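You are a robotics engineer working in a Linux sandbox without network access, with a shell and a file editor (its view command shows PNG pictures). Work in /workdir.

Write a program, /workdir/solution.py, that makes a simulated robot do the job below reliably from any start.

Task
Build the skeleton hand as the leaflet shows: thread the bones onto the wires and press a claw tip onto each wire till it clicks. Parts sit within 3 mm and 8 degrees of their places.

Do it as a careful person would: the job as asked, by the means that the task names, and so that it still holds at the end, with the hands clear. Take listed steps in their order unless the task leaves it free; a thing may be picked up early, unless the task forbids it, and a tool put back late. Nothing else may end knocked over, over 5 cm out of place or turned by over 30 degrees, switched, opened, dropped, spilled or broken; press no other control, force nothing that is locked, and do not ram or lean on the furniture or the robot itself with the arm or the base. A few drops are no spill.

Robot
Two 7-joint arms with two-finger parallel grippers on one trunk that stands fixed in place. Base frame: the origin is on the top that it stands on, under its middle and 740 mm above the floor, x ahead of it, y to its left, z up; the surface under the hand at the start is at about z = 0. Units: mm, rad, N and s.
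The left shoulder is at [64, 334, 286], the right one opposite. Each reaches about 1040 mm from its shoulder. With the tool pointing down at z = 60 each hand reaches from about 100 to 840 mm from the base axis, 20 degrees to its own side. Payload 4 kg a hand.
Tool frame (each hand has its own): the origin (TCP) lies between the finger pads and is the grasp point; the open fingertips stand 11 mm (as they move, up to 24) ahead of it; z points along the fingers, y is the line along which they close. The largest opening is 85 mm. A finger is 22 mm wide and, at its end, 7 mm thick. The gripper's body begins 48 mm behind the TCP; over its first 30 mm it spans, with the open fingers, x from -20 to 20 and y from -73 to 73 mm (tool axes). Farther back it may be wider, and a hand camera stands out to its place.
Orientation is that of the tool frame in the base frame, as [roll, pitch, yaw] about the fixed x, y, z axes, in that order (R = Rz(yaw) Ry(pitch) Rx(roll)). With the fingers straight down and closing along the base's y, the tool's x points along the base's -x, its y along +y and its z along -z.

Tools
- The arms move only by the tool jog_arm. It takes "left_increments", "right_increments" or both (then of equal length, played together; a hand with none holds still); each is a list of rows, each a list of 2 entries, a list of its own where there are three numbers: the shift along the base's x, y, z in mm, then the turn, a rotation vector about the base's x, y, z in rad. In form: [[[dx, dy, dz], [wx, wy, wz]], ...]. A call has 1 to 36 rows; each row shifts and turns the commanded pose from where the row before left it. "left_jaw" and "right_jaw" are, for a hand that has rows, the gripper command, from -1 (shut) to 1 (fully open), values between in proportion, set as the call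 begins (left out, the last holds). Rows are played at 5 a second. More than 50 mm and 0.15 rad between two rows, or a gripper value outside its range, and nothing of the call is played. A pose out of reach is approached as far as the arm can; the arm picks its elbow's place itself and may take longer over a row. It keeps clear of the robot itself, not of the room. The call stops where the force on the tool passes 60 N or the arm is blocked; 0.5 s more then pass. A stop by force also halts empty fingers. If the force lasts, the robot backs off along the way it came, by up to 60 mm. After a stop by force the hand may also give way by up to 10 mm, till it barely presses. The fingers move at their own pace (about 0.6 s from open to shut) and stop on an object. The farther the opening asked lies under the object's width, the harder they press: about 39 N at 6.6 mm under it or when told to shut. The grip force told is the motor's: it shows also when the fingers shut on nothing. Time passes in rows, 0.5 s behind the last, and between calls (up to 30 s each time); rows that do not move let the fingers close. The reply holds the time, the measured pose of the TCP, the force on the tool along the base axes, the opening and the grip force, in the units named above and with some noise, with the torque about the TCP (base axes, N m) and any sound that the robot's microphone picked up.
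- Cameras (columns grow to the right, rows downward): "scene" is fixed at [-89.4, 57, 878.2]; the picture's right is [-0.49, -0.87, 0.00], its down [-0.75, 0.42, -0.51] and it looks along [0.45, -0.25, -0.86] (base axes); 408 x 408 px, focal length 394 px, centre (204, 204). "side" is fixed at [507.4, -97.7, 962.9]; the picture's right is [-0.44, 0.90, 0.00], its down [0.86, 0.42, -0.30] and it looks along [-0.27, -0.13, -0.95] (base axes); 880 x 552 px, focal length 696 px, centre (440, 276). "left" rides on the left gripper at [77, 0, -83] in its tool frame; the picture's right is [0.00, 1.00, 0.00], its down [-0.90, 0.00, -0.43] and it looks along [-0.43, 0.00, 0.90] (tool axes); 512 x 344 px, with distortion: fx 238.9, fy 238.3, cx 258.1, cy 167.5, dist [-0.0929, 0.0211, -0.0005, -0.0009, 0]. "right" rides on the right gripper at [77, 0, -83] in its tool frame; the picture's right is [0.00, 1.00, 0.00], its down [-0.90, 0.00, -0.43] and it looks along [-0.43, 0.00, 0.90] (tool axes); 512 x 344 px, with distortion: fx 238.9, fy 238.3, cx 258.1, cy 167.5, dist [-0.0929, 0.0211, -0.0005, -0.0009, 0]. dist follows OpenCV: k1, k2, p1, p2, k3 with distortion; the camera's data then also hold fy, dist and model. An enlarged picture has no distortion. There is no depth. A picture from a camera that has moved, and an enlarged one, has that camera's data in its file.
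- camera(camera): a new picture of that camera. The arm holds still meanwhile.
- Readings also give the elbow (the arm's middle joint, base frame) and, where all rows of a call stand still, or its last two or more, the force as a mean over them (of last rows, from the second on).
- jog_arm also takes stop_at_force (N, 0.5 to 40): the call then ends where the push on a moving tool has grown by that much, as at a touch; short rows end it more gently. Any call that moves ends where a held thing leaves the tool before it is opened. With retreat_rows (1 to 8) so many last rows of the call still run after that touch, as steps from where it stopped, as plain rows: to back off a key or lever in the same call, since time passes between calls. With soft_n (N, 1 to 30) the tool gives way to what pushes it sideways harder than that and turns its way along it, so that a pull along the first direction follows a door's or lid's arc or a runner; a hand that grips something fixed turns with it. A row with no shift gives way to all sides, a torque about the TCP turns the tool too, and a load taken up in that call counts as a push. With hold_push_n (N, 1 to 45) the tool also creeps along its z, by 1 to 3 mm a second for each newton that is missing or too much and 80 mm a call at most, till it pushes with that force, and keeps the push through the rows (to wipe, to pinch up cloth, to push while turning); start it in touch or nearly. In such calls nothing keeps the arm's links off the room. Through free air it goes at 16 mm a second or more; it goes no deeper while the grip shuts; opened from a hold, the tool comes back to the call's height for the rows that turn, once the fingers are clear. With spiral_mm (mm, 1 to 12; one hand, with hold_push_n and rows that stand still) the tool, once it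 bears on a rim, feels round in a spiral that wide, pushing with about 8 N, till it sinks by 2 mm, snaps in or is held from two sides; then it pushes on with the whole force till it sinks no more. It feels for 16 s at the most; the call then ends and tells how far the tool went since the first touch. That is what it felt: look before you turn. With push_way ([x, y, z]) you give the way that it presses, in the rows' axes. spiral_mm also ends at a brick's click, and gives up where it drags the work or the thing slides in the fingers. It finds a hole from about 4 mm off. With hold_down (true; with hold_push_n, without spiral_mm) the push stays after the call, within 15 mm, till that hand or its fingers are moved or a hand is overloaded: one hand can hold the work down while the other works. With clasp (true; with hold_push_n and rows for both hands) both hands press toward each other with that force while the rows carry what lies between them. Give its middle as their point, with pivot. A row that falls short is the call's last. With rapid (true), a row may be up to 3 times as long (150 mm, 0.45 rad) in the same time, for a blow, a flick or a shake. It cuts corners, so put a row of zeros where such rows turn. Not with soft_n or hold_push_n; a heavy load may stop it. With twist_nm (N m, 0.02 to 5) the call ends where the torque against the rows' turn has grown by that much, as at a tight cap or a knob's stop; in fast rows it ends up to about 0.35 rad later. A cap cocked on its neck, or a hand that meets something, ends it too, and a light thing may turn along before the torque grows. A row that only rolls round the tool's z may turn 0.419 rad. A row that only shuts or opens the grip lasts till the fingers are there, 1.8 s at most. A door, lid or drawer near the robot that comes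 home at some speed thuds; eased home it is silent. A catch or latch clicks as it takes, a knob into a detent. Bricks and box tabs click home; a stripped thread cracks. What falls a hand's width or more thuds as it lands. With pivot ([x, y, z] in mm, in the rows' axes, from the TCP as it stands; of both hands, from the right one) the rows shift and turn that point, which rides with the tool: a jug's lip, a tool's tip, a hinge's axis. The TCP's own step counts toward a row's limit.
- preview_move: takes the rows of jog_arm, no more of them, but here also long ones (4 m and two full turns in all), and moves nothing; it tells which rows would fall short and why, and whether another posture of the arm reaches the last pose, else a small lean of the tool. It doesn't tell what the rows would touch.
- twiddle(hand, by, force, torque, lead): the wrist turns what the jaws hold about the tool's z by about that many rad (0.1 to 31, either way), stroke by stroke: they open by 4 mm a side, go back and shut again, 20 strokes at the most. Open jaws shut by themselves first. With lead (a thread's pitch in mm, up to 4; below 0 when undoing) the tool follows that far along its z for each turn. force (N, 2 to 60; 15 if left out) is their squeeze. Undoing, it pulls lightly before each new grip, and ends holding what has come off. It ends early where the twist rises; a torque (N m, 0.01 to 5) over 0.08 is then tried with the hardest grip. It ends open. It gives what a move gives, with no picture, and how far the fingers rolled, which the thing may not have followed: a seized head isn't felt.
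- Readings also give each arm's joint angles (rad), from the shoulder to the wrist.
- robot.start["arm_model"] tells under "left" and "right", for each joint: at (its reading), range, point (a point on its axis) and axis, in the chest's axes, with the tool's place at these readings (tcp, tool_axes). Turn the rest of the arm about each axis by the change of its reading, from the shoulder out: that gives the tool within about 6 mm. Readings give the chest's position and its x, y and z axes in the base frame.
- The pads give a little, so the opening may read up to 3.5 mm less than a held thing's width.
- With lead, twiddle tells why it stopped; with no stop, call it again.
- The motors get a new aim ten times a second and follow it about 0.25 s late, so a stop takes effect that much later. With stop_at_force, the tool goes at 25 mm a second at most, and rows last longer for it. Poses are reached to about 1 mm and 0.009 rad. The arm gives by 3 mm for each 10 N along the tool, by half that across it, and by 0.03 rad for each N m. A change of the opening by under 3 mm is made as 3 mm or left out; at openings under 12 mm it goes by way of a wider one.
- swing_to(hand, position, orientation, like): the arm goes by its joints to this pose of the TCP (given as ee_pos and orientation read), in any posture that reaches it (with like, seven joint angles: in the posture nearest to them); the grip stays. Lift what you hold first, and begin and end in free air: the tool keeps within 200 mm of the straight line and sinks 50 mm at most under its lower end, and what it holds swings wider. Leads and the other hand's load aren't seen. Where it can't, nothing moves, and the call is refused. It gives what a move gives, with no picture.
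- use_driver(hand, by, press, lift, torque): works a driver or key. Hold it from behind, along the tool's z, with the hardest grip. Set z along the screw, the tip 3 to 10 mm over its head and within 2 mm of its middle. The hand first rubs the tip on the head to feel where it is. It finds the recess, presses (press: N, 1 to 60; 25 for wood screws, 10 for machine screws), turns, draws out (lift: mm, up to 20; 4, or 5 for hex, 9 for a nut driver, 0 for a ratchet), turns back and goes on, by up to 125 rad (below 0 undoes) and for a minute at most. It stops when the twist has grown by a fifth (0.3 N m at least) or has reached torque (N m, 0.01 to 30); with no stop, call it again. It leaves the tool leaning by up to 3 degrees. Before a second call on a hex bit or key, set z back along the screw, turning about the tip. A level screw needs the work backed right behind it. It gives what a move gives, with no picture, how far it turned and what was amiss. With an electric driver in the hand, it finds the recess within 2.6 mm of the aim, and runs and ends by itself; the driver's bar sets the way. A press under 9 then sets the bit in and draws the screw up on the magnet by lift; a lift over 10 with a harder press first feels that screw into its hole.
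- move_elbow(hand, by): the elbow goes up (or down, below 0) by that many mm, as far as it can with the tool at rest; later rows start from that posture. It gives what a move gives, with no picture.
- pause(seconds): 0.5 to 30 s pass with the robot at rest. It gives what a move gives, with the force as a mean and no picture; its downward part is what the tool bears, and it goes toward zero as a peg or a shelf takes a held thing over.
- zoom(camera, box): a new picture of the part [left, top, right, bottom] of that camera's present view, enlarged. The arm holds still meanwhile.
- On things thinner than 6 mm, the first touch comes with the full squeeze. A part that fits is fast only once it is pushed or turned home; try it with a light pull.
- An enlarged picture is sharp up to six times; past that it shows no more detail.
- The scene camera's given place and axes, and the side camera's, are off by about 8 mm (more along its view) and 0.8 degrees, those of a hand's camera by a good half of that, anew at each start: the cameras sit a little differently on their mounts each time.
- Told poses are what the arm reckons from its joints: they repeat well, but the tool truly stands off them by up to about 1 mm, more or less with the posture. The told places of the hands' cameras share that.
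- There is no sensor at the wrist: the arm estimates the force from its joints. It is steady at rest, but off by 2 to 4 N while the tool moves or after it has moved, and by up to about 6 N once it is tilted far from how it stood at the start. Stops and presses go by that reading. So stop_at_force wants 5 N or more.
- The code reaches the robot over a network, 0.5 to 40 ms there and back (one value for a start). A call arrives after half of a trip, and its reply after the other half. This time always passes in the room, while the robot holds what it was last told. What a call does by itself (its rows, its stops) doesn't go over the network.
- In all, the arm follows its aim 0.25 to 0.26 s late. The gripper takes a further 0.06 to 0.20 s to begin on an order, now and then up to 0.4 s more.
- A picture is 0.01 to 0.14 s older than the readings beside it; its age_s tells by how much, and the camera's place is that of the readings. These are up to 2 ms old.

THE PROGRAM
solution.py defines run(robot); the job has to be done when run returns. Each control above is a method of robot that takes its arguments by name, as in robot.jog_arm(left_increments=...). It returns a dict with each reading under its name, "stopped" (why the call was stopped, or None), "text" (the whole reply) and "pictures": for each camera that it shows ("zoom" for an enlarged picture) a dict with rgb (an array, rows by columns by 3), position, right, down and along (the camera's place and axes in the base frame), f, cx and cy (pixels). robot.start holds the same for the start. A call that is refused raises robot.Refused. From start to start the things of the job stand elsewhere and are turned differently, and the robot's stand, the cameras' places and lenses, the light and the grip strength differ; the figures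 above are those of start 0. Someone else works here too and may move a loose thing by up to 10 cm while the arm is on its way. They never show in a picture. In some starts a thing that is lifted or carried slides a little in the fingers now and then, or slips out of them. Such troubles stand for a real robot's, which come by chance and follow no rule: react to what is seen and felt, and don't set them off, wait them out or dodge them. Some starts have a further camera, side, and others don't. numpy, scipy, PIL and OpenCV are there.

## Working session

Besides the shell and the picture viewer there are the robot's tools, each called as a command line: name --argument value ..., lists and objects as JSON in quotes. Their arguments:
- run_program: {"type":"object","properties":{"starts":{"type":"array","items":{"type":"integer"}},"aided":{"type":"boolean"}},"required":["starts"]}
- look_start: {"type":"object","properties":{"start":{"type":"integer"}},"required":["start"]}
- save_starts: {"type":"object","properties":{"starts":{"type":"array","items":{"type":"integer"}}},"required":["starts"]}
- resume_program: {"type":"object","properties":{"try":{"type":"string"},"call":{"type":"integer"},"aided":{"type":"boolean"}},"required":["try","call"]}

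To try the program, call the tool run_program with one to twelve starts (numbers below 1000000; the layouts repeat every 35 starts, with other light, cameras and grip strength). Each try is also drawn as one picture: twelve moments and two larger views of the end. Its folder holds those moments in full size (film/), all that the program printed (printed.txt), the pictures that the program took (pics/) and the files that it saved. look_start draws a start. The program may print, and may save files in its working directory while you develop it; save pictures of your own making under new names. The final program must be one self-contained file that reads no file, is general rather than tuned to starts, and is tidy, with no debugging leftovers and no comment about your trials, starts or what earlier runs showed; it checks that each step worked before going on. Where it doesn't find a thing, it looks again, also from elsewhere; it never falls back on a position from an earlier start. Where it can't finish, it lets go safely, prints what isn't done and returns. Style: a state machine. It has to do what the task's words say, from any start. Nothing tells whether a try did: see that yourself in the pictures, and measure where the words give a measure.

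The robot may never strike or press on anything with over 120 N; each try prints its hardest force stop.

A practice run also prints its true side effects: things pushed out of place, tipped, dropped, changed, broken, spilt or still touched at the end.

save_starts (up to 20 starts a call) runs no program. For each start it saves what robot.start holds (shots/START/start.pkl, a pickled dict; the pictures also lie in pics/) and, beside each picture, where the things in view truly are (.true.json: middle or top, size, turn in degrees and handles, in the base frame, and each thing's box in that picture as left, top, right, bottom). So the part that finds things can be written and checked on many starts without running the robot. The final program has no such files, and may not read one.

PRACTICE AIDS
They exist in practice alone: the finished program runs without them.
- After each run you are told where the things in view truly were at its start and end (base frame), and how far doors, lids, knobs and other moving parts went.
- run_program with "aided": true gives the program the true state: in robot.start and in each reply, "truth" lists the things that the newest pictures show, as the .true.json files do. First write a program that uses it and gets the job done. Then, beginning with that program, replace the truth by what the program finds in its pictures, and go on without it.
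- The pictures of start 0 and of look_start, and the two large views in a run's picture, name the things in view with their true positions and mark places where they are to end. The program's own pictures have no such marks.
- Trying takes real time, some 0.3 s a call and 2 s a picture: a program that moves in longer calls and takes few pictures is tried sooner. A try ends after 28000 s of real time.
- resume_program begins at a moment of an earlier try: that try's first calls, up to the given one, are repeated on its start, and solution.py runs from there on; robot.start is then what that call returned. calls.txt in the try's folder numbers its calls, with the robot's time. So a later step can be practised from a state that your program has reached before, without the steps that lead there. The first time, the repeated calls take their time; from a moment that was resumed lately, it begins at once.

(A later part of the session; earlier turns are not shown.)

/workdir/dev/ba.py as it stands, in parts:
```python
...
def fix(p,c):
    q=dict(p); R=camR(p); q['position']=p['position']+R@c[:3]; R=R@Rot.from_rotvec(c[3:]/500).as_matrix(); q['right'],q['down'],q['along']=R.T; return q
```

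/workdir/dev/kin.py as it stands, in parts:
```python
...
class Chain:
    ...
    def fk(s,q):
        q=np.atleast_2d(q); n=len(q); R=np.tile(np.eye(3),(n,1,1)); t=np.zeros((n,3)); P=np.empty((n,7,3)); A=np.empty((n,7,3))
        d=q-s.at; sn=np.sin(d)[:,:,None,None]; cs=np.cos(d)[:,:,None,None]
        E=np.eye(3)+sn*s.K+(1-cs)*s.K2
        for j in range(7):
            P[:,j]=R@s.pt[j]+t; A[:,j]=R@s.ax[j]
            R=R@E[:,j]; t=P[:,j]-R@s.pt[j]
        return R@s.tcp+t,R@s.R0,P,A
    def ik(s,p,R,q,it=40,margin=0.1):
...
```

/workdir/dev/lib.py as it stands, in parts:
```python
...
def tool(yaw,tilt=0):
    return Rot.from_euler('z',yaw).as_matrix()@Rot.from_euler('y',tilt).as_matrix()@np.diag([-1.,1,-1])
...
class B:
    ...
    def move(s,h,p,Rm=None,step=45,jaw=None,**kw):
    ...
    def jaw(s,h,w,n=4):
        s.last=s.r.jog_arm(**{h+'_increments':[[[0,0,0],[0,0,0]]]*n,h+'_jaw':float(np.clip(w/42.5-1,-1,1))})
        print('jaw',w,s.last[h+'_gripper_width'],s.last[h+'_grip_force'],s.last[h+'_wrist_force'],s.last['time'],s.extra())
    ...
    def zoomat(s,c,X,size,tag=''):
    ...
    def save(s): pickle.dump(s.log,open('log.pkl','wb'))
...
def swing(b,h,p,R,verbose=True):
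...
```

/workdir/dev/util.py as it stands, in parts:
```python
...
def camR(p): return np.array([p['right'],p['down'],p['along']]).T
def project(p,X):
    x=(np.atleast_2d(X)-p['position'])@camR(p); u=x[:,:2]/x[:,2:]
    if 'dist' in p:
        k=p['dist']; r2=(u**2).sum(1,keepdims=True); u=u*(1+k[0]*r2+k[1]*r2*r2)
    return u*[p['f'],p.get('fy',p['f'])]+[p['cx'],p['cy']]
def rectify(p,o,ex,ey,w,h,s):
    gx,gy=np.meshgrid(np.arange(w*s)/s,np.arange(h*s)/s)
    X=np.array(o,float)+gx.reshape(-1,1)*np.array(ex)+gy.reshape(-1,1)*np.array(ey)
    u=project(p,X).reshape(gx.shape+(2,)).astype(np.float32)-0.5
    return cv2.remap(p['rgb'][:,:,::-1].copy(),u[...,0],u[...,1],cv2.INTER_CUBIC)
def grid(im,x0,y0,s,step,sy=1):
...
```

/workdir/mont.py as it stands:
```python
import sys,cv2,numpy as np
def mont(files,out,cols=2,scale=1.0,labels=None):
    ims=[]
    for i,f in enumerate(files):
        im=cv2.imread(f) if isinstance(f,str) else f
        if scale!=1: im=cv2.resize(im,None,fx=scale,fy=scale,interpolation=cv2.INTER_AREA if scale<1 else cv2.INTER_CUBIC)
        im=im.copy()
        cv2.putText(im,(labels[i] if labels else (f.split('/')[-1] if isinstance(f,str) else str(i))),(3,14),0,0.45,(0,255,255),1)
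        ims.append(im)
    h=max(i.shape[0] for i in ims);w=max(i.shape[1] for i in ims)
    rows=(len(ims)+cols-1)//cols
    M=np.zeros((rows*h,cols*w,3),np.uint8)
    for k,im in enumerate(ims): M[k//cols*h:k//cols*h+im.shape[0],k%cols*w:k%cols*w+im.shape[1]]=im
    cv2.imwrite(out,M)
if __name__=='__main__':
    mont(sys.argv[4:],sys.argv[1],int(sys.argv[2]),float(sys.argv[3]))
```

View /workdir/v/a.png

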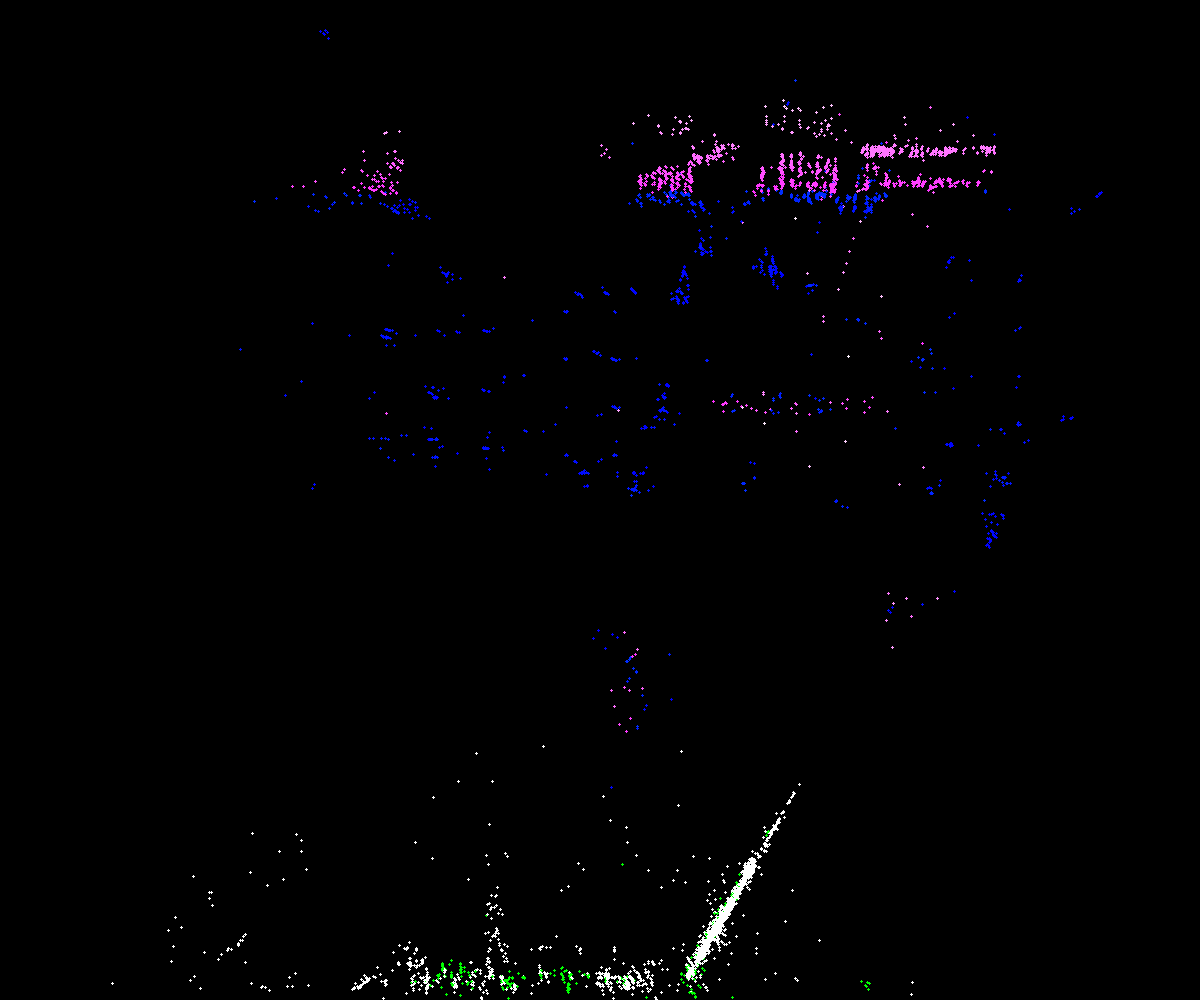

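```bash
cd /workdir; cat > t.py <<'E'
import sys,time; sys.path.insert(0,'dev')
from ba import *
L=pickle.load(open('runs/006_start0/log.pkl','rb')); c=np.load('c0.npy')
E=[e for e in L if e['tag']=='s6'][2:4]
ims=[]
for e,sg in zip(E,(-1,1)):
    st=e['state']; p=np.array(st['right_ee_pos']); R=Rot.from_euler('xyz',st['right_orientation']).as_matrix(); P=fix(e['pic'],c)
    print(R.T@(e['pic']['position']-p),(R.T@camR(e['pic'])).round(4).T)
    im=cv2.resize((255*(P['rgb'][:,:,::-1]/255.)**.5).astype(np.uint8),None,fx=3,fy=3,interpolation=cv2.INTER_CUBIC)
    for y in (42.55,49.55):
        Q=np.array([[11,y*sg,11],[-11,y*sg,11],[-11,y*sg,-26.5],[11,y*sg,-26.5]])
        u=(project(P,p+Q@R.T)*3-.5)*16
        cv2.polylines(im,[u.astype(np.int32)],True,(0,0,255),1,cv2.LINE_AA,4)
    ims.append(im[300:,:900] if sg>0 else im[300:,-900:])
cv2.imwrite('v/a.png',np.hstack(ims))
ims=[]
for t in ('p4','p6'):
    acc=None
    for e in [e for e in L if e['tag']==t]:
        im=rectify(fix(e['pic'],c),[297,-295,185],[0,1,0],[0,0,-1],200,185,5)
        acc=im if acc is None else np.where(im.min(2,keepdims=True)>5,im,acc)
    ims.append(grid(acc,-100,185,5,10,-1))
cv2.imwrite('v/b.png',np.hstack(ims))
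E
python3 t.py
```

```text
[ 76.86343163  -0.30974332 -82.99413797] [[ 4.000e-04  1.000e+00 -5.000e-04]
 [-9.027e-01 -0.000e+00 -4.301e-01]
 [-4.301e-01  8.000e-04  9.027e-01]]
[ 76.86343163  -0.30974332 -82.99413797] [[ 3.000e-04  1.000e+00 -6.000e-04]
 [-9.027e-01 -0.000e+00 -4.301e-01]
 [-4.301e-01  8.000e-04  9.027e-01]]
```

View /workdir/v/a.png

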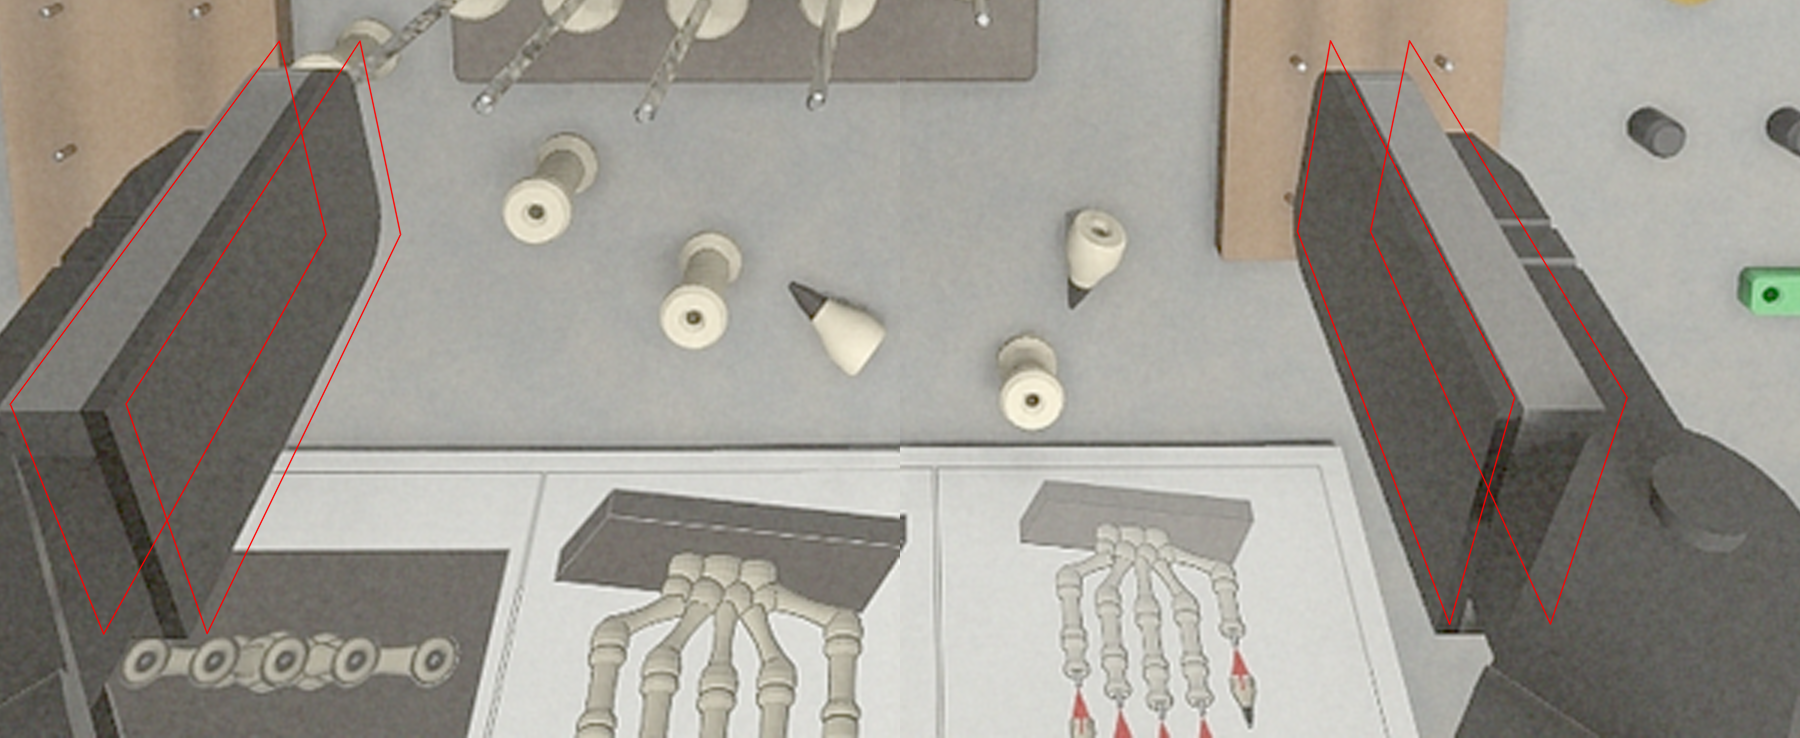

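View /workdir/v/b.png

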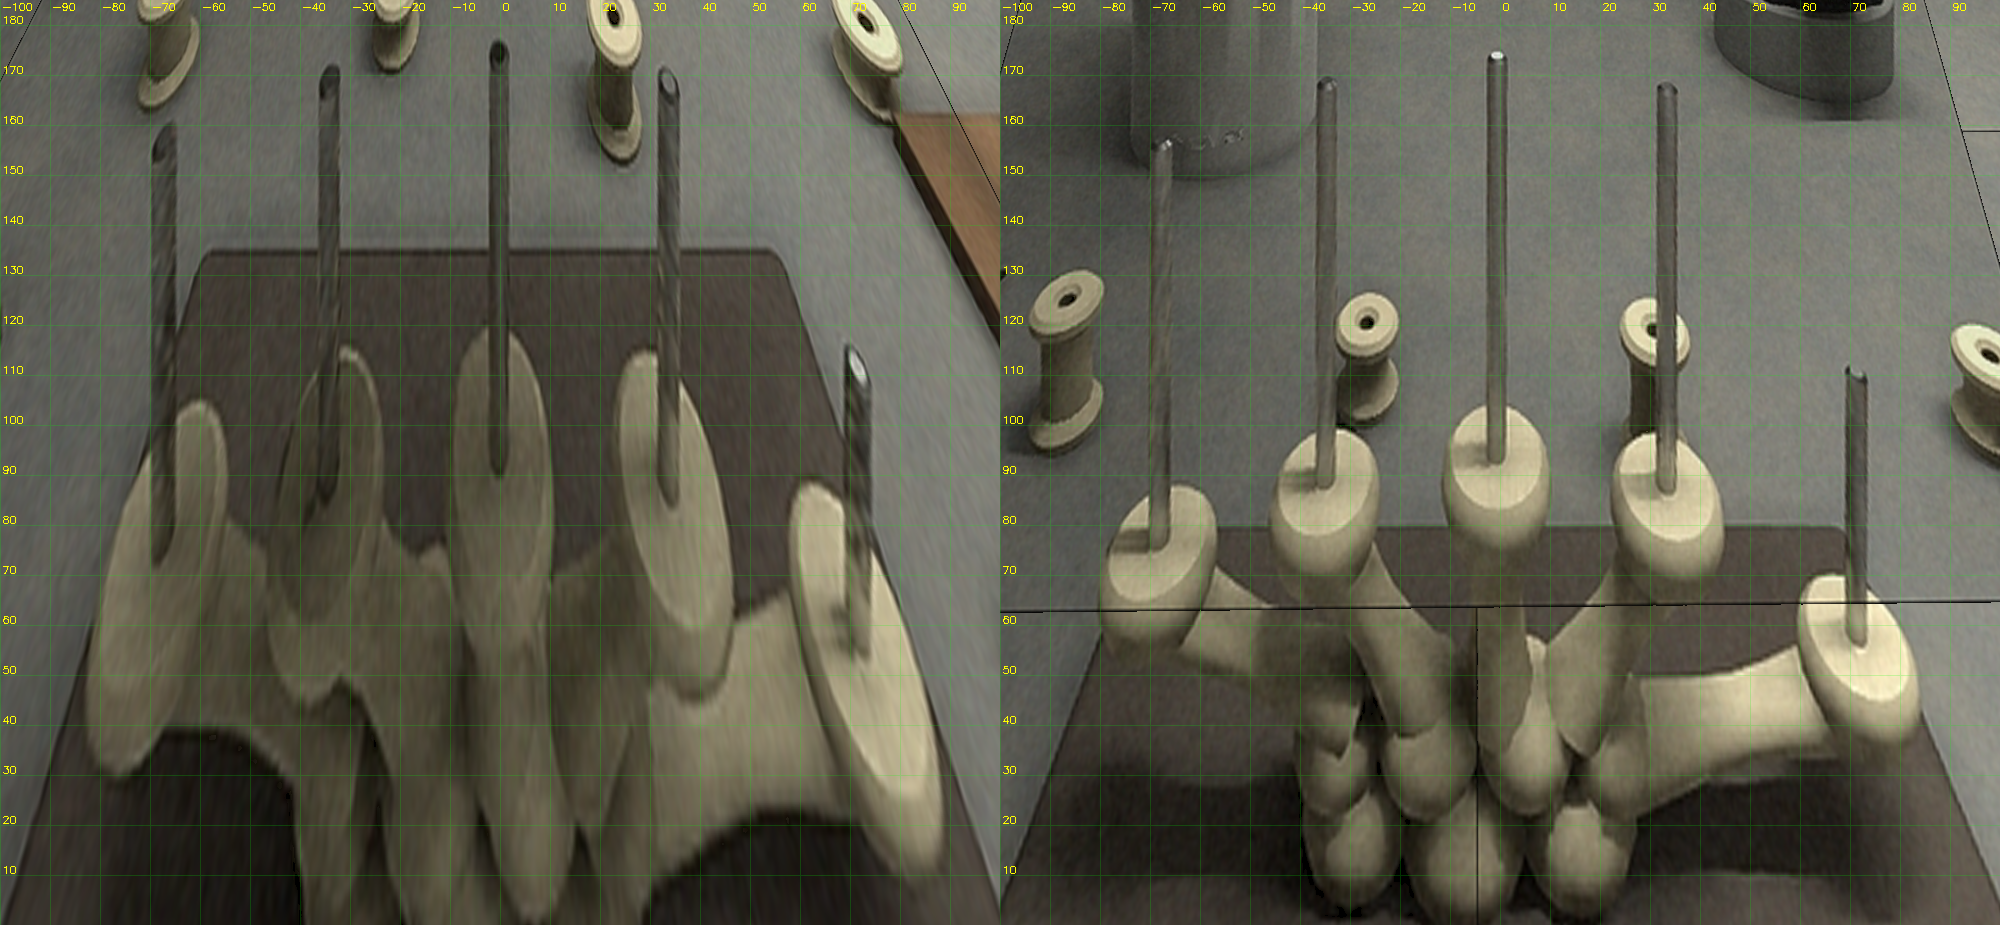

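```bash
cd /workdir; cat > solution.py <<'E'
import sys; sys.path.insert(0,'/workdir/dev')
from lib import *
def truth(b,near):
    r=b.r.camera(camera='side')
    for t in r['truth']:
        if np.linalg.norm(np.array(t['centre'][:2])-near[:2])<30: print('   T',t['name'],t['centre'],t['yaw'],t['tilt'],t['foot_top_z'])
def run(robot):
    b=B(robot); h='right'
    b.move('left',[350,300,380])
    R=tool(np.pi/2)
    b.move(h,[350,-400,280],R)
    W=np.array([297,-195.,173.5])
    for X,seat,H in (([340,-323],94,42),([222,-405],136,27)):
        b.move(h,X+[280],R); b.move(h,X+[90],jaw=-0.1); b.move(h,X+[26.5],stop_at_force=8); b.jaw(h,0)
        b.zoomat(h,X+[H/2],70,'held')
        b.move(h,X+[280]); b.move(h,[297,-195,240]); b.zoomat(h,[297,-195,200],90,'held'); 
        b.move(h,[297,-195,203]); b.move(h,[297,-195,190],step=3,stop_at_force=8); b.zoomat('side',W,120)
        b.move(h,[297,-195,max(seat+26.5+1,129.5)],stop_at_force=8); b.zoomat('side',W,120); truth(b,W)
        b.jaw(h,32); b.move(h,[297,-195,280]); truth(b,W)
    b.zoomat(h,[297,-195,150],60,'top')
    b.save()
E
```

```text
(no output)
```

run_program --starts '[0]' --aided true

```text
start 0: the program ran to its end; ended at 46 s after 37 calls; force stops 0; side effects: none; picture: runs/007_start0/film.png
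truly, at the start (base frame, mm): bony palm middle [297.0, -195.0, 87.0], turned -90.0 degrees; long finger bone middle [217.0, -144.0, 21.0], turned -39.0 degrees; long finger bone middle [207.0, -332.0, 21.0], turned 56.0 degrees; long finger bone middle [415.0, -210.0, 21.0], turned 117.0 degrees; long finger bone middle [340.0, -323.0, 21.0], turned 40.0 degrees; long finger bone middle [380.0, -258.0, 21.0], turned 156.0 degrees; short finger bone middle [210.0, -34.0, 14.0], turned -168.0 degrees; short finger bone middle [199.0, -236.0, 14.0], turned -9.0 degrees; short finger bone middle [454.0, -101.0, 14.0], turned -85.0 degrees; short finger bone middle [222.0, -405.0, 14.0], turned 158.0 degrees; claw tip middle [417.0, -81.0, 7.0], turned 30.0 degrees; claw tip middle [434.0, -169.0, 7.0], turned -82.0 degrees; claw tip middle [299.0, -65.0, 7.0], turned -112.0 degrees; claw tip middle [497.0, -487.0, 7.0], turned -11.0 degrees; claw tip middle [170.0, -394.0, 7.0], turned -159.0 degrees; drying board middle [347.0, -395.0, 10.0], turned -90.0 degrees
truly, at the end (base frame, mm): bony palm middle [297.0, -195.0, 87.0], turned -90.0 degrees; long finger bone middle [217.0, -144.0, 21.0], turned -39.0 degrees; long finger bone middle [207.0, -332.0, 21.0], turned 56.0 degrees; long finger bone middle [415.0, -210.0, 21.0], turned 117.0 degrees; long finger bone middle [297.0, -196.0, 115.0], turned 36.0 degrees; long finger bone middle [380.0, -258.0, 21.0], turned 156.0 degrees; short finger bone middle [210.0, -34.0, 14.0], turned -168.0 degrees; short finger bone middle [199.0, -236.0, 14.0], turned -9.0 degrees; short finger bone middle [454.0, -101.0, 14.0], turned -85.0 degrees; short finger bone middle [222.0, -405.0, 14.0], turned 158.0 degrees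; claw tip middle [417.0, -81.0, 7.0], turned 30.0 degrees; claw tip middle [434.0, -169.0, 7.0], turned -82.0 degrees; claw tip middle [299.0, -65.0, 7.0], turned -112.0 degrees; claw tip middle [497.0, -487.0, 7.0], turned -11.0 degrees; claw tip middle [170.0, -394.0, 7.0], turned -159.0 degrees; leaflet middle [581.0, -200.0, 133.0], turned -90.0 degrees
nger bone [297.0, -196.0, 115.0] 36.0 0 [94.0, 136.0]
right [ 222 -405  280] -> [222.6, -404.8, 279.8] dR 0.003 None F [1.6, -0.4, 2.0] w 31.6 0.1 q [-0.093, -0.305, 0.234, 2.189, 0.077, 1.251, -1.279] t 28.6 1.3 []
right [ 222 -405   90] -> [223.0, -404.4, 133.6] dR 0.003 None F [0.2, -2.4, 1.5] w 38.9 0.1 q [-0.97, 0.04, -0.545, 2.531, 0.04, 0.578, -1.178] t 32.1 2.4 []
right [ 222.  -405.    26.5] -> [223.0, -405.4, 130.9] dR 0.003 None F [2.9, -0.6, 3.8] w 38.9 0.1 q [-1.199, 0.068, -0.784, 2.532, 0.093, 0.564, -1.232] t 33.5 0.9 []
jaw 0 0.0 31.5 [3.0, -0.6, 3.8] 35.4 []
right [ 222 -405  280] -> [221.6, -404.7, 279.8] dR 0.003 None F [2.1, 0.5, 1.7] w 0.0 31.5 q [-1.222, -0.342, -0.511, 2.169, -0.171, 1.278, -0.787] t 37.6 1.8 []
right [ 297 -195  240] -> [296.2, -194.5, 238.9] dR 0.008 None F [-0.3, -1.1, 2.6] w 0.0 31.4 q [-1.356, -0.478, -1.354, 2.065, -0.489, 1.232, -1.368] t 39.3 1.5 []
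right [ 297 -195  203] -> [296.7, -195.7, 202.2] dR 0.002 None F [1.6, -1.8, 2.7] w 0.0 31.1 q [-1.452, -0.494, -1.468, 2.149, -0.552, 1.115, -1.307] t 40.3 0.8 []
right [ 297 -195  190] -> [297.3, -194.5, 197.2] dR 0.002 stopped in row 5 (right hand): the force on the tool changed by as much as was asked; the commanded pose now lies on the row's line, as far along as the tool got F [1.2, -0.9, 2.3] w 0.0 31.3 q [-1.466, -0.501, -1.485, 2.157, -0.564, 1.103, -1.3] t 41.8 1.8 ["stopped in row 5 (right hand): the force on the tool changed by as much as was asked; the commanded pose now lies on the row's line, as far along as the tool got"]
right [ 297.  -195.   163.5] -> [297.3, -194.7, 197.2] dR 0.000 stopped in row 1 (right hand): the force on the tool changed by as much as was asked; the commanded pose now lies on the row's line, as far along as the tool got F [0.0, -2.4, 4.3] w 0.0 31.6 q [-1.468, -0.501, -1.485, 2.157, -0.565, 1.103, -1.299] t 42.8 1.2 ["stopped in row 1 (right hand): the force on the tool changed by as much as was asked; the commanded pose now lies on the row's line, as far along as the tool got"]
   T bony palm [297.0, -195.0, 87.0] -90.0 0 [0.0, 173.0]
   T long finger bone [297.0, -196.0, 115.0] 36.0 0 [94.0, 136.0]
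jaw 32 31.9 0.0 [-0.2, -4.2, 3.2] 44.6 []
right [ 297 -195  280] -> [296.2, -195.4, 280.4] dR 0.005 None F [2.0, -2.1, 2.0] w 31.9 0.0 q [-1.262, -0.461, -1.23, 1.974, -0.443, 1.351, -1.403] t 45.5 0.7 []
   T bony palm [297.0, -195.0, 87.0] -90.0 0 [0.0, 173.0]
   T long finger bone [297.0, -196.0, 115.0] 36.0 0 [94.0, 136.0]
```

```bash
cd /workdir; head -20 runs/007_start0/printed.txt | cut -c1-200; python3 -c "
import pickle
from mont import mont
L=pickle.load(open('runs/007_start0/log.pkl','rb'))
import cv2
mont([cv2.resize(L[i]['pic']['rgb'][:,:,::-1],(512,346)) for i in (0,1,2,3,5,8)],'v/a.png',3)"
```

```text
left [350 300 380] -> [350.8, 299.0, 380.8] dR 0.001 None F [-0.5, 1.0, -0.2] w 85.1 0.1 q [0.365, -0.059, 0.246, 1.679, 0.014, 1.52, 3.021] t 2.9 1.9 []
right [ 350 -400  280] -> [349.7, -400.0, 279.3] dR 0.008 None F [0.2, -0.3, 2.6] w 85.1 0.0 q [-0.188, 0.01, 0.051, 1.944, 0.003, 1.183, -1.328] t 5.9 2.0 []
right [ 340 -323  280] -> [339.4, -322.7, 279.7] dR 0.001 None F [3.0, -0.4, 3.3] w 85.1 0.0 q [-0.061, -0.026, -0.08, 1.979, -0.003, 1.189, -1.588] t 7.0 0.9 []
right [ 340 -323   90] -> [339.9, -323.0, 89.7] dR 0.002 None F [0.7, -1.5, 2.5] w 38.4 0.1 q [-0.023, 0.347, -0.054, 2.34, 0.042, 0.454, -1.635] t 8.7 1.1 []
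right [ 340.  -323.    26.5] -> [340.0, -322.6, 25.5] dR 0.001 None F [1.1, -1.6, 3.9] w 38.4 0.0 q [0.007, 0.553, -0.017, 2.398, 0.047, 0.19, -1.641] t 11.8 2.1 []
jaw 0 20.7 38.6 [2.2, -1.6, 3.9] 13.3 []
right [ 340 -323  280] -> [339.6, -323.2, 279.8] dR 0.002 None F [2.1, -2.8, 1.4] w 20.7 39.0 q [-0.07, -0.026, -0.089, 1.979, -0.002, 1.189, -1.59] t 15.1 2.6 []
right [ 297 -195  240] -> [297.4, -195.2, 240.0] dR 0.002 None F [1.3, -1.0, 2.1] w 20.7 38.7 q [0.166, 0.012, -0.347, 2.082, 0.007, 1.047, -2.089] t 17.2 2.4 []
right [ 297 -195  203] -> [297.3, -195.7, 201.9] dR 0.002 None F [1.2, -1.0, 3.7] w 20.7 39.1 q [0.18, 0.077, -0.353, 2.166, 0.035, 0.904, -2.124] t 18.7 1.8 []
right [ 297 -195  190] -> [297.4, -195.7, 188.9] dR 0.002 None F [2.0, -0.6, 3.2] w 20.7 38.7 q [0.187, 0.101, -0.353, 2.192, 0.049, 0.855, -2.142] t 20.2 1.9 []
right [ 297.  -195.   129.5] -> [297.1, -195.7, 128.7] dR 0.001 None F [2.3, -0.6, 2.7] w 20.7 38.9 q [0.237, 0.243, -0.323, 2.302, 0.134, 0.614, -2.232] t 23.3 5.1 []
   T bony palm [297.0, -195.0, 87.0] -90.0 0 [0.0, 173.0]
   T long finger bone [297.0, -195.0, 124.0] 40.0 0 [103.0, 145.0]
jaw 32 31.6 0.0 [2.3, -0.6, 2.8] 24.9 []
right [ 297 -195  280] -> [296.8, -195.4, 279.1] dR 0.004 None F [0.0, -2.0, 2.7] w 31.6 0.0 q [0.173, -0.042, -0.325, 1.993, -0.012, 1.185, -2.065] t 26.2 0.8 []
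   T bony palm [297.0, -195.0, 87.0] -90.0 0 [0.0, 173.0]
   T long finger bone [297.0, -196.0, 115.0] 36.0 0 [94.0, 136.0]
right [ 222 -405  280] -> [222.6, -404.8, 279.8] dR 0.003 None F [1.6, -0.4, 2.0] w 31.6 0.1 q [-0.093, -0.305, 0.234, 2.189, 0.077, 1.251, -1.279] t 28.6 1.3 []
right [ 222 -405   90] -> [223.0, -404.4, 133.6] dR 0.003 None F [0.2, -2.4, 1.5] w 38.9 0.1 q [-0.97, 0.04, -0.545, 2.531, 0.04, 0.578, -1.178] t 32.1 2.4 []
right [ 222.  -405.    26.5] -> [223.0, -405.4, 130.9] dR 0.003 None F [2.9, -0.6, 3.8] w 38.9 0.1 q [-1.199, 0.068, -0.784, 2.532, 0.093, 0.564, -1.232] t 33.5 0.9 []
```

View /workdir/v/a.png

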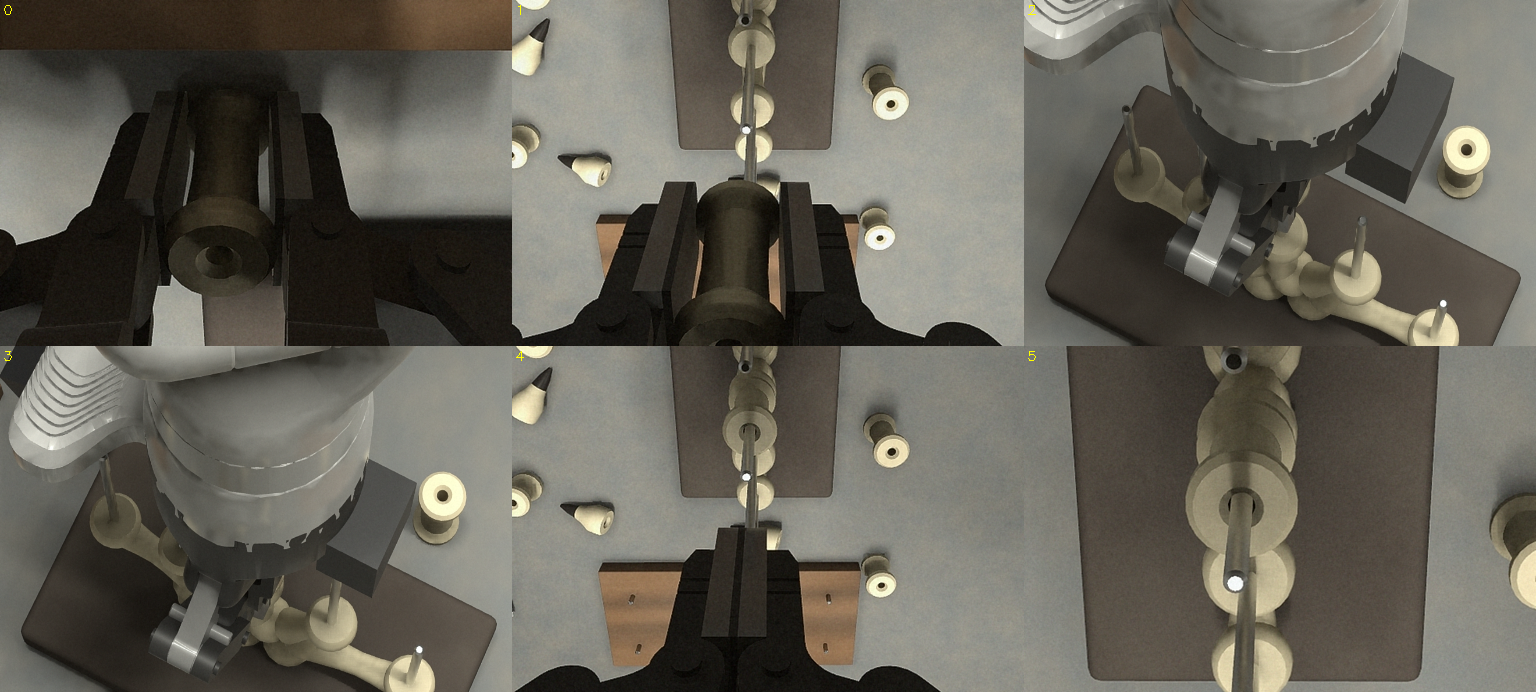

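```bash
cd /workdir; cat > t.py <<'E'
import sys,time,json,glob; sys.path.insert(0,'dev')
from lib import *
st=pickle.load(open('shots/0/start.pkl','rb')); ch=Chain(st,'right')
S=np.array([340,-560,20.])
seeds=np.array([[a,.6,b,1.6,c,d,0] for a in(-1,0,1) for b in (-1,0,1) for c in (-1.5,0,1.5) for d in (-1,1)])
for az in range(-180,180,30):
    out=[]
    for tilt,flip in((55,0),(45,1)):
        # back of the tool leans toward az
        R=Rot.from_euler('z',az,degrees=True).as_matrix()@Rot.from_euler('y',tilt,degrees=True).as_matrix()@np.diag([-1.,1,-1])
        if flip: R=R@np.diag([-1.,-1,1])
        q,e=ch.ik(S,R,seeds); P=ch.fk(q)[2]; ok=e<1e-3
        out.append((ok.sum(),q[ok][np.argmax(P[ok,3,2])].round(1).tolist() if ok.any() else None))
    print(az,out)
D=[]
for s in range(35):
    th={}
    for f in glob.glob(f'shots/{s}/pics/*.true.json'):
        for t in json.load(open(f))['things']: th[(t['name'],tuple(t['centre']))]=t
    for (n,c),t in th.items():
        if 'bone' in n or 'claw' in n: D.append((round(np.hypot(c[0]-60,c[1]+330)),round(np.hypot(c[0]-60,c[1]-330)),s,n[:5],c[:2],t['tilt']))
print(sum(min(d[:2])<255 for d in D),len(D)); print([d for d in sorted(D,key=lambda d:min(d[:2]))][:24])
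E
python3 t.py
```

```text
-180 [(np.int64(0), None), (np.int64(0), None)]
-150 [(np.int64(44), [-1.4, 1.0, -0.0, 2.1, 1.9, -1.0, -0.0]), (np.int64(34), [-1.3, 0.9, 0.0, 2.2, -1.2, 0.8, -0.1])]
-120 [(np.int64(47), [-1.3, 1.1, -0.1, 1.7, -0.7, 1.2, 2.8]), (np.int64(42), [-1.2, 0.9, -0.0, 1.8, 2.4, -1.0, 2.8])]
-90 [(np.int64(51), [-1.0, 1.1, 0.1, 1.4, -0.5, 1.5, 2.9]), (np.int64(45), [-1.0, 1.0, -0.0, 1.5, -0.4, 1.3, -0.3])]
-60 [(np.int64(45), [-0.8, 1.2, 0.0, 1.2, 3.0, -1.7, -0.1]), (np.int64(44), [-0.8, 1.1, -0.0, 1.4, -0.2, 1.5, -0.1])]
-30 [(np.int64(38), [-0.5, 1.2, 0.2, 1.2, -0.0, 1.7, -3.0]), (np.int64(42), [-0.7, 1.1, -0.0, 1.3, 0.1, 1.5, 0.0])]
0 [(np.int64(44), [-0.4, 1.2, -0.0, 1.3, -2.8, -1.6, 0.2]), (np.int64(49), [-0.4, 1.1, 0.0, 1.5, -2.9, -1.4, -2.9])]
30 [(np.int64(49), [-0.2, 1.1, -0.0, 1.6, 0.6, 1.3, -2.9]), (np.int64(50), [-0.2, 1.0, 0.1, 1.7, 0.5, 1.1, 0.4])]
60 [(np.int64(45), [0.0, 1.0, 0.1, 2.0, -2.2, -1.0, 0.2]), (np.int64(47), [-0.0, 0.9, 0.1, 2.0, -2.2, -0.8, -2.9])]
90 [(np.int64(47), [0.0, 1.0, -0.0, 2.4, -1.5, -1.0, -0.3]), (np.int64(43), [-0.1, 0.9, -0.0, 2.4, 1.8, 0.8, -0.2])]
120 [(np.int64(0), None), (np.int64(0), None)]
150 [(np.int64(0), None), (np.int64(0), None)]
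120 490
[(82, 626, 19, 'long ', (133.0, -292.0), 0), (97, 655, 21, 'short', (156.0, -318.0), 0), (101, 634, 32, 'claw ', (155.0, -297.0), 106), (109, 686, 23, 'claw ', (168.0, -347.0), 106), (113, 592, 24, 'claw ', (146.0, -256.0), 106), (117, 648, 9, 'short', (175.0, -308.0), 0), (126, 691, 14, 'claw ', (184.0, -350.0), 106), (127, 732, 0, 'claw ', (170.0, -394.0), 106), (127, 636, 34, 'claw ', (182.0, -294.0), 106), (128, 690, 4, 'claw ', (187.0, -348.0), 106), (128, 743, 19, 'long ', (163.0, -406.0), 0), (129, 594, 23, 'claw ', (165.0, -255.0), 106), (130, 581, 4, 'claw ', (157.0, -243.0), 107), (130, 640, 13, 'long ', (186.0, -297.0), 0), (132, 669, 20, 'long ', (192.0, -326.0), 0), (132, 659, 30, 'short', (191.0, -316.0), 0), (133, 622, 1, 'claw ', (183.0, -280.0), 106), (135, 667, 32, 'short', (195.0, -323.0), 0), (137, 669, 23, 'claw ', (197.0, -325.0), 111), (138, 617, 16, 'short', (186.0, -274.0), 0), (138, 631, 17, 'long ', (191.0, -287.0), 0), (142, 538, 19, 'claw ', (126.0, -204.0), 106), (145, 788, 24, 'long ', (133.0, -455.0), 0), (147, 678, 0, 'long ', (207.0, -332.0), 0)]
```

```bash
cd /workdir; cat > solution.py <<'E'
import sys; sys.path.insert(0,'/workdir/dev')
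from lib import *
def truth(b,near,cam='side'):
    r=b.r.camera(camera=cam)
    for t in r['truth']:
        if np.linalg.norm(np.array(t['centre'][:2])-near[:2])<40: print('   T',t['name'],t['centre'],t['yaw'],t['tilt'],t['foot_top_z']); o=t
    return np.array(o['centre'])
rad=np.radians
def run(robot):
    b=B(robot); h='right'
    b.move('left',[350,300,380])
    R=tool(np.pi/2)
    b.move(h,[350,-400,280],R)
    W=np.array([297,-195.,173.5])
    for X,seat,H in (([340,-323],94,42),([199,-236],136,27))[:1]+(([454,-101],136,27),):
        b.move(h,X+[280],R); b.move(h,X+[90],jaw=-0.1); b.move(h,X+[26.5],stop_at_force=8); b.jaw(h,0)
        b.move(h,X+[280]); b.move(h,[297,-195,240]); 
        b.move(h,[297,-195,203]); 
        b.move(h,[297,-195,max(seat+26.5+1,129.5)],stop_at_force=8)
        b.jaw(h,32); b.move(h,[297,-195,280]); truth(b,W)
    az=rad(-7.5); a=np.array([np.cos(az),np.sin(az),0]); X=np.array([417,-81,0])-11*a
    b.move(h,X+[0,0,280],tool(az+np.pi)); b.move(h,X+[0,0,90]); b.zoomat(h,X,60); b.move(h,X+[0,0,26.5],stop_at_force=8); b.jaw(h,0); b.zoomat(h,X+[0,0,10],60)
    b.move(h,X+[0,0,280]); az=rad(30); S=np.array([340,-560,0.]); a=np.array([np.cos(az),np.sin(az),0])
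    b.move(h,S+[0,0,280],tool(az+np.pi)); b.move(h,S+[0,0,50]); b.move(h,S+[0,0,27],stop_at_force=8); b.jaw(h,34); b.move(h,S+[0,0,200]); C=truth(b,S,h)
    A=C+14*(-a*np.cos(rad(16))+[0,0,np.sin(rad(16))]); A[2]=10.8
    R=tool(az,rad(55)); P=A-24.3*R[:,2]
    swing(b,h,P+[0,0,150],R); b.move(h,P-50*R[:,2]); b.zoomat(h,A,70); b.move(h,P,stop_at_force=8); b.zoomat(h,A,70); b.jaw(h,0); b.zoomat(h,A,70); b.zoomat('side',A,150)
    b.move(h,P+[0,0,120]); b.zoomat(h,A+[0,0,120],70)
    R=tool(az+np.pi,rad(-45)); A=S+[0,0,7.8+1.5]; P=A-24.3*R[:,2]
    swing(b,h,P+[0,0,120],R);  b.zoomat(h,A+[0,0,120],70); b.move(h,P+[0,0,15]); b.move(h,P,stop_at_force=8); b.zoomat(h,A,70); truth(b,S,h); b.jaw(h,34); b.zoomat(h,A,70); 
    b.move(h,P-50*R[:,2]); b.move(h,P+[0,0,150]); C=truth(b,S,h); X=list(C[:2])
    swing(b,h,X+[150],tool(np.pi/2)); b.move(h,X+[70]); b.move(h,X+[28.3],stop_at_force=8); b.jaw(h,0)
    b.move(h,X+[280]); b.move(h,[297,-195,240]); b.zoomat(h,[297,-195,215],60)
    b.move(h,[297,-195,206]); 
    for z in (198,195,193,191,189,187,185,183,181):
        b.move(h,[297,-195,z]); truth(b,W)
    b.save()
E
```

```text
(no output)
```

run_program --starts '[0]' --aided true

```text
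start 0: the program ran to its end; ended at 117 s after 84 calls; force stops 2, the hardest at 76 N; side effects: sh palm is still touched; picture: runs/008_start0/film.png
truly, at the start (base frame, mm): bony palm middle [297.0, -195.0, 87.0], turned -90.0 degrees; long finger bone middle [217.0, -144.0, 21.0], turned -39.0 degrees; long finger bone middle [207.0, -332.0, 21.0], turned 56.0 degrees; long finger bone middle [415.0, -210.0, 21.0], turned 117.0 degrees; long finger bone middle [340.0, -323.0, 21.0], turned 40.0 degrees; long finger bone middle [380.0, -258.0, 21.0], turned 156.0 degrees; short finger bone middle [210.0, -34.0, 14.0], turned -168.0 degrees; short finger bone middle [199.0, -236.0, 14.0], turned -9.0 degrees; short finger bone middle [454.0, -101.0, 14.0], turned -85.0 degrees; short finger bone middle [222.0, -405.0, 14.0], turned 158.0 degrees; claw tip middle [417.0, -81.0, 7.0], turned 30.0 degrees; claw tip middle [434.0, -169.0, 7.0], turned -82.0 degrees; claw tip middle [299.0, -65.0, 7.0], turned -112.0 degrees; claw tip middle [497.0, -487.0, 7.0], turned -11.0 degrees; claw tip middle [170.0, -394.0, 7.0], turned -159.0 degrees; drying board middle [347.0, -395.0, 10.0], turned -90.0 degrees
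truly, at the end (base frame, mm): bony palm middle [297.0, -195.0, 87.0], turned -90.0 degrees; long finger bone middle [217.0, -144.0, 21.0], turned -39.0 degrees; long finger bone middle [207.0, -332.0, 21.0], turned 56.0 degrees; long finger bone middle [415.0, -210.0, 21.0], turned 117.0 degrees; long finger bone middle [296.0, -196.0, 115.0], turned 13.0 degrees; long finger bone middle [380.0, -258.0, 21.0], turned 156.0 degrees; short finger bone middle [210.0, -34.0, 14.0], turned -168.0 degrees; short finger bone middle [199.0, -236.0, 14.0], turned -9.0 degrees; short finger bone middle [297.0, -196.0, 150.0], turned -33.0 degrees; short finger bone middle [222.0, -405.0, 14.0], turned 158.0 degrees; claw tip middle [412.0, -485.0, 18.0], turned -91.0 degrees; claw tip middle [434.0, -169.0, 7.0], turned -82.0 degrees; claw tip middle [299.0, -65.0, 7.0], turned -112.0 degrees; claw tip middle [497.0, -487.0, 7.0], turned -11.0 degrees; claw tip middle [170.0, -394.0, 7.0], turned -159.0 degrees; drying board middle [347.0, -395.0, 10.0], turned -90.0 degrees
w 0.0 28.9 q [0.333, 0.073, -0.199, 2.185, 0.028, 0.878, -2.122] t 113.5 1.3 ['stops so far: 1']
   T bony palm [297.0, -195.0, 87.0] -90.0 0 [0.0, 173.0]
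   T long finger bone [296.0, -196.0, 115.0] 13.0 0 [94.0, 136.0]
   T short finger bone [297.0, -196.0, 150.0] -33.0 0 [136.0, 163.0]
right [ 297 -195  187] -> [297.5, -195.3, 197.3] dR 0.000 stopped in row 1 (right hand): the force on the tool passed its limit at 76 N (the readings are from after the stop); the commanded pose is now the measured one F [0.4, -2.8, 6.7] w 0.0 31.5 q [0.335, 0.073, -0.197, 2.185, 0.03, 0.88, -2.124] t 114.4 1.4 ['stops so far: 2, the hardest at 76 N', 'stopped in row 1 (right hand): the force on the tool passed its limit at 76 N (the readings are from after the stop); the commanded pose is now the measured one']
   T bony palm [297.0, -195.0, 87.0] -90.0 0 [0.0, 173.0]
   T long finger bone [296.0, -196.0, 115.0] 13.0 0 [94.0, 136.0]
   T short finger bone [297.0, -196.0, 150.0] -33.0 0 [136.0, 163.0]
right [ 297 -195  185] -> [297.4, -195.3, 197.1] dR 0.005 None F [-4.0, -8.0, 35.7] w 0.0 29.0 q [0.337, 0.07, -0.199, 2.19, 0.033, 0.873, -2.131] t 115.2 1.4 ['stops so far: 2, the hardest at 76 N']
   T bony palm [297.0, -195.0, 87.0] -90.0 0 [0.0, 173.0]
   T long finger bone [296.0, -196.0, 115.0] 13.0 0 [94.0, 136.0]
   T short finger bone [297.0, -196.0, 150.0] -33.0 0 [136.0, 163.0]
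right [ 297 -195  183] -> [297.5, -195.1, 197.3] dR 0.004 stopped in row 1 (right hand): the force on the tool passed its limit at 72 N (the readings are from after the stop); the commanded pose is now the measured one F [-0.3, -3.2, 6.3] w 0.0 32.1 q [0.34, 0.068, -0.199, 2.19, 0.037, 0.873, -2.138] t 116.1 1.9 ['stops so far: 3, the hardest at 76 N', 'stopped in row 1 (right hand): the force on the tool passed its limit at 72 N (the readings are from after the stop); the commanded pose is now the measured one']
   T bony palm [297.0, -195.0, 87.0] -90.0 0 [0.0, 173.0]
   T long finger bone [296.0, -196.0, 115.0] 13.0 0 [94.0, 136.0]
   T short finger bone [297.0, -196.0, 150.0] -33.0 0 [136.0, 163.0]
right [ 297 -195  181] -> [297.4, -195.1, 197.1] dR 0.006 None F [-7.6, -7.8, 45.9] w 0.0 28.9 q [0.344, 0.066, -0.199, 2.194, 0.04, 0.866, -2.143] t 116.9 1.4 ['stops so far: 3, the hardest at 76 N']
   T bony palm [297.0, -195.0, 87.0] -90.0 0 [0.0, 173.0]
   T long finger bone [296.0, -196.0, 115.0] 13.0 0 [94.0, 136.0]
   T short finger bone [297.0, -196.0, 150.0] -33.0 0 [136.0, 163.0]
```

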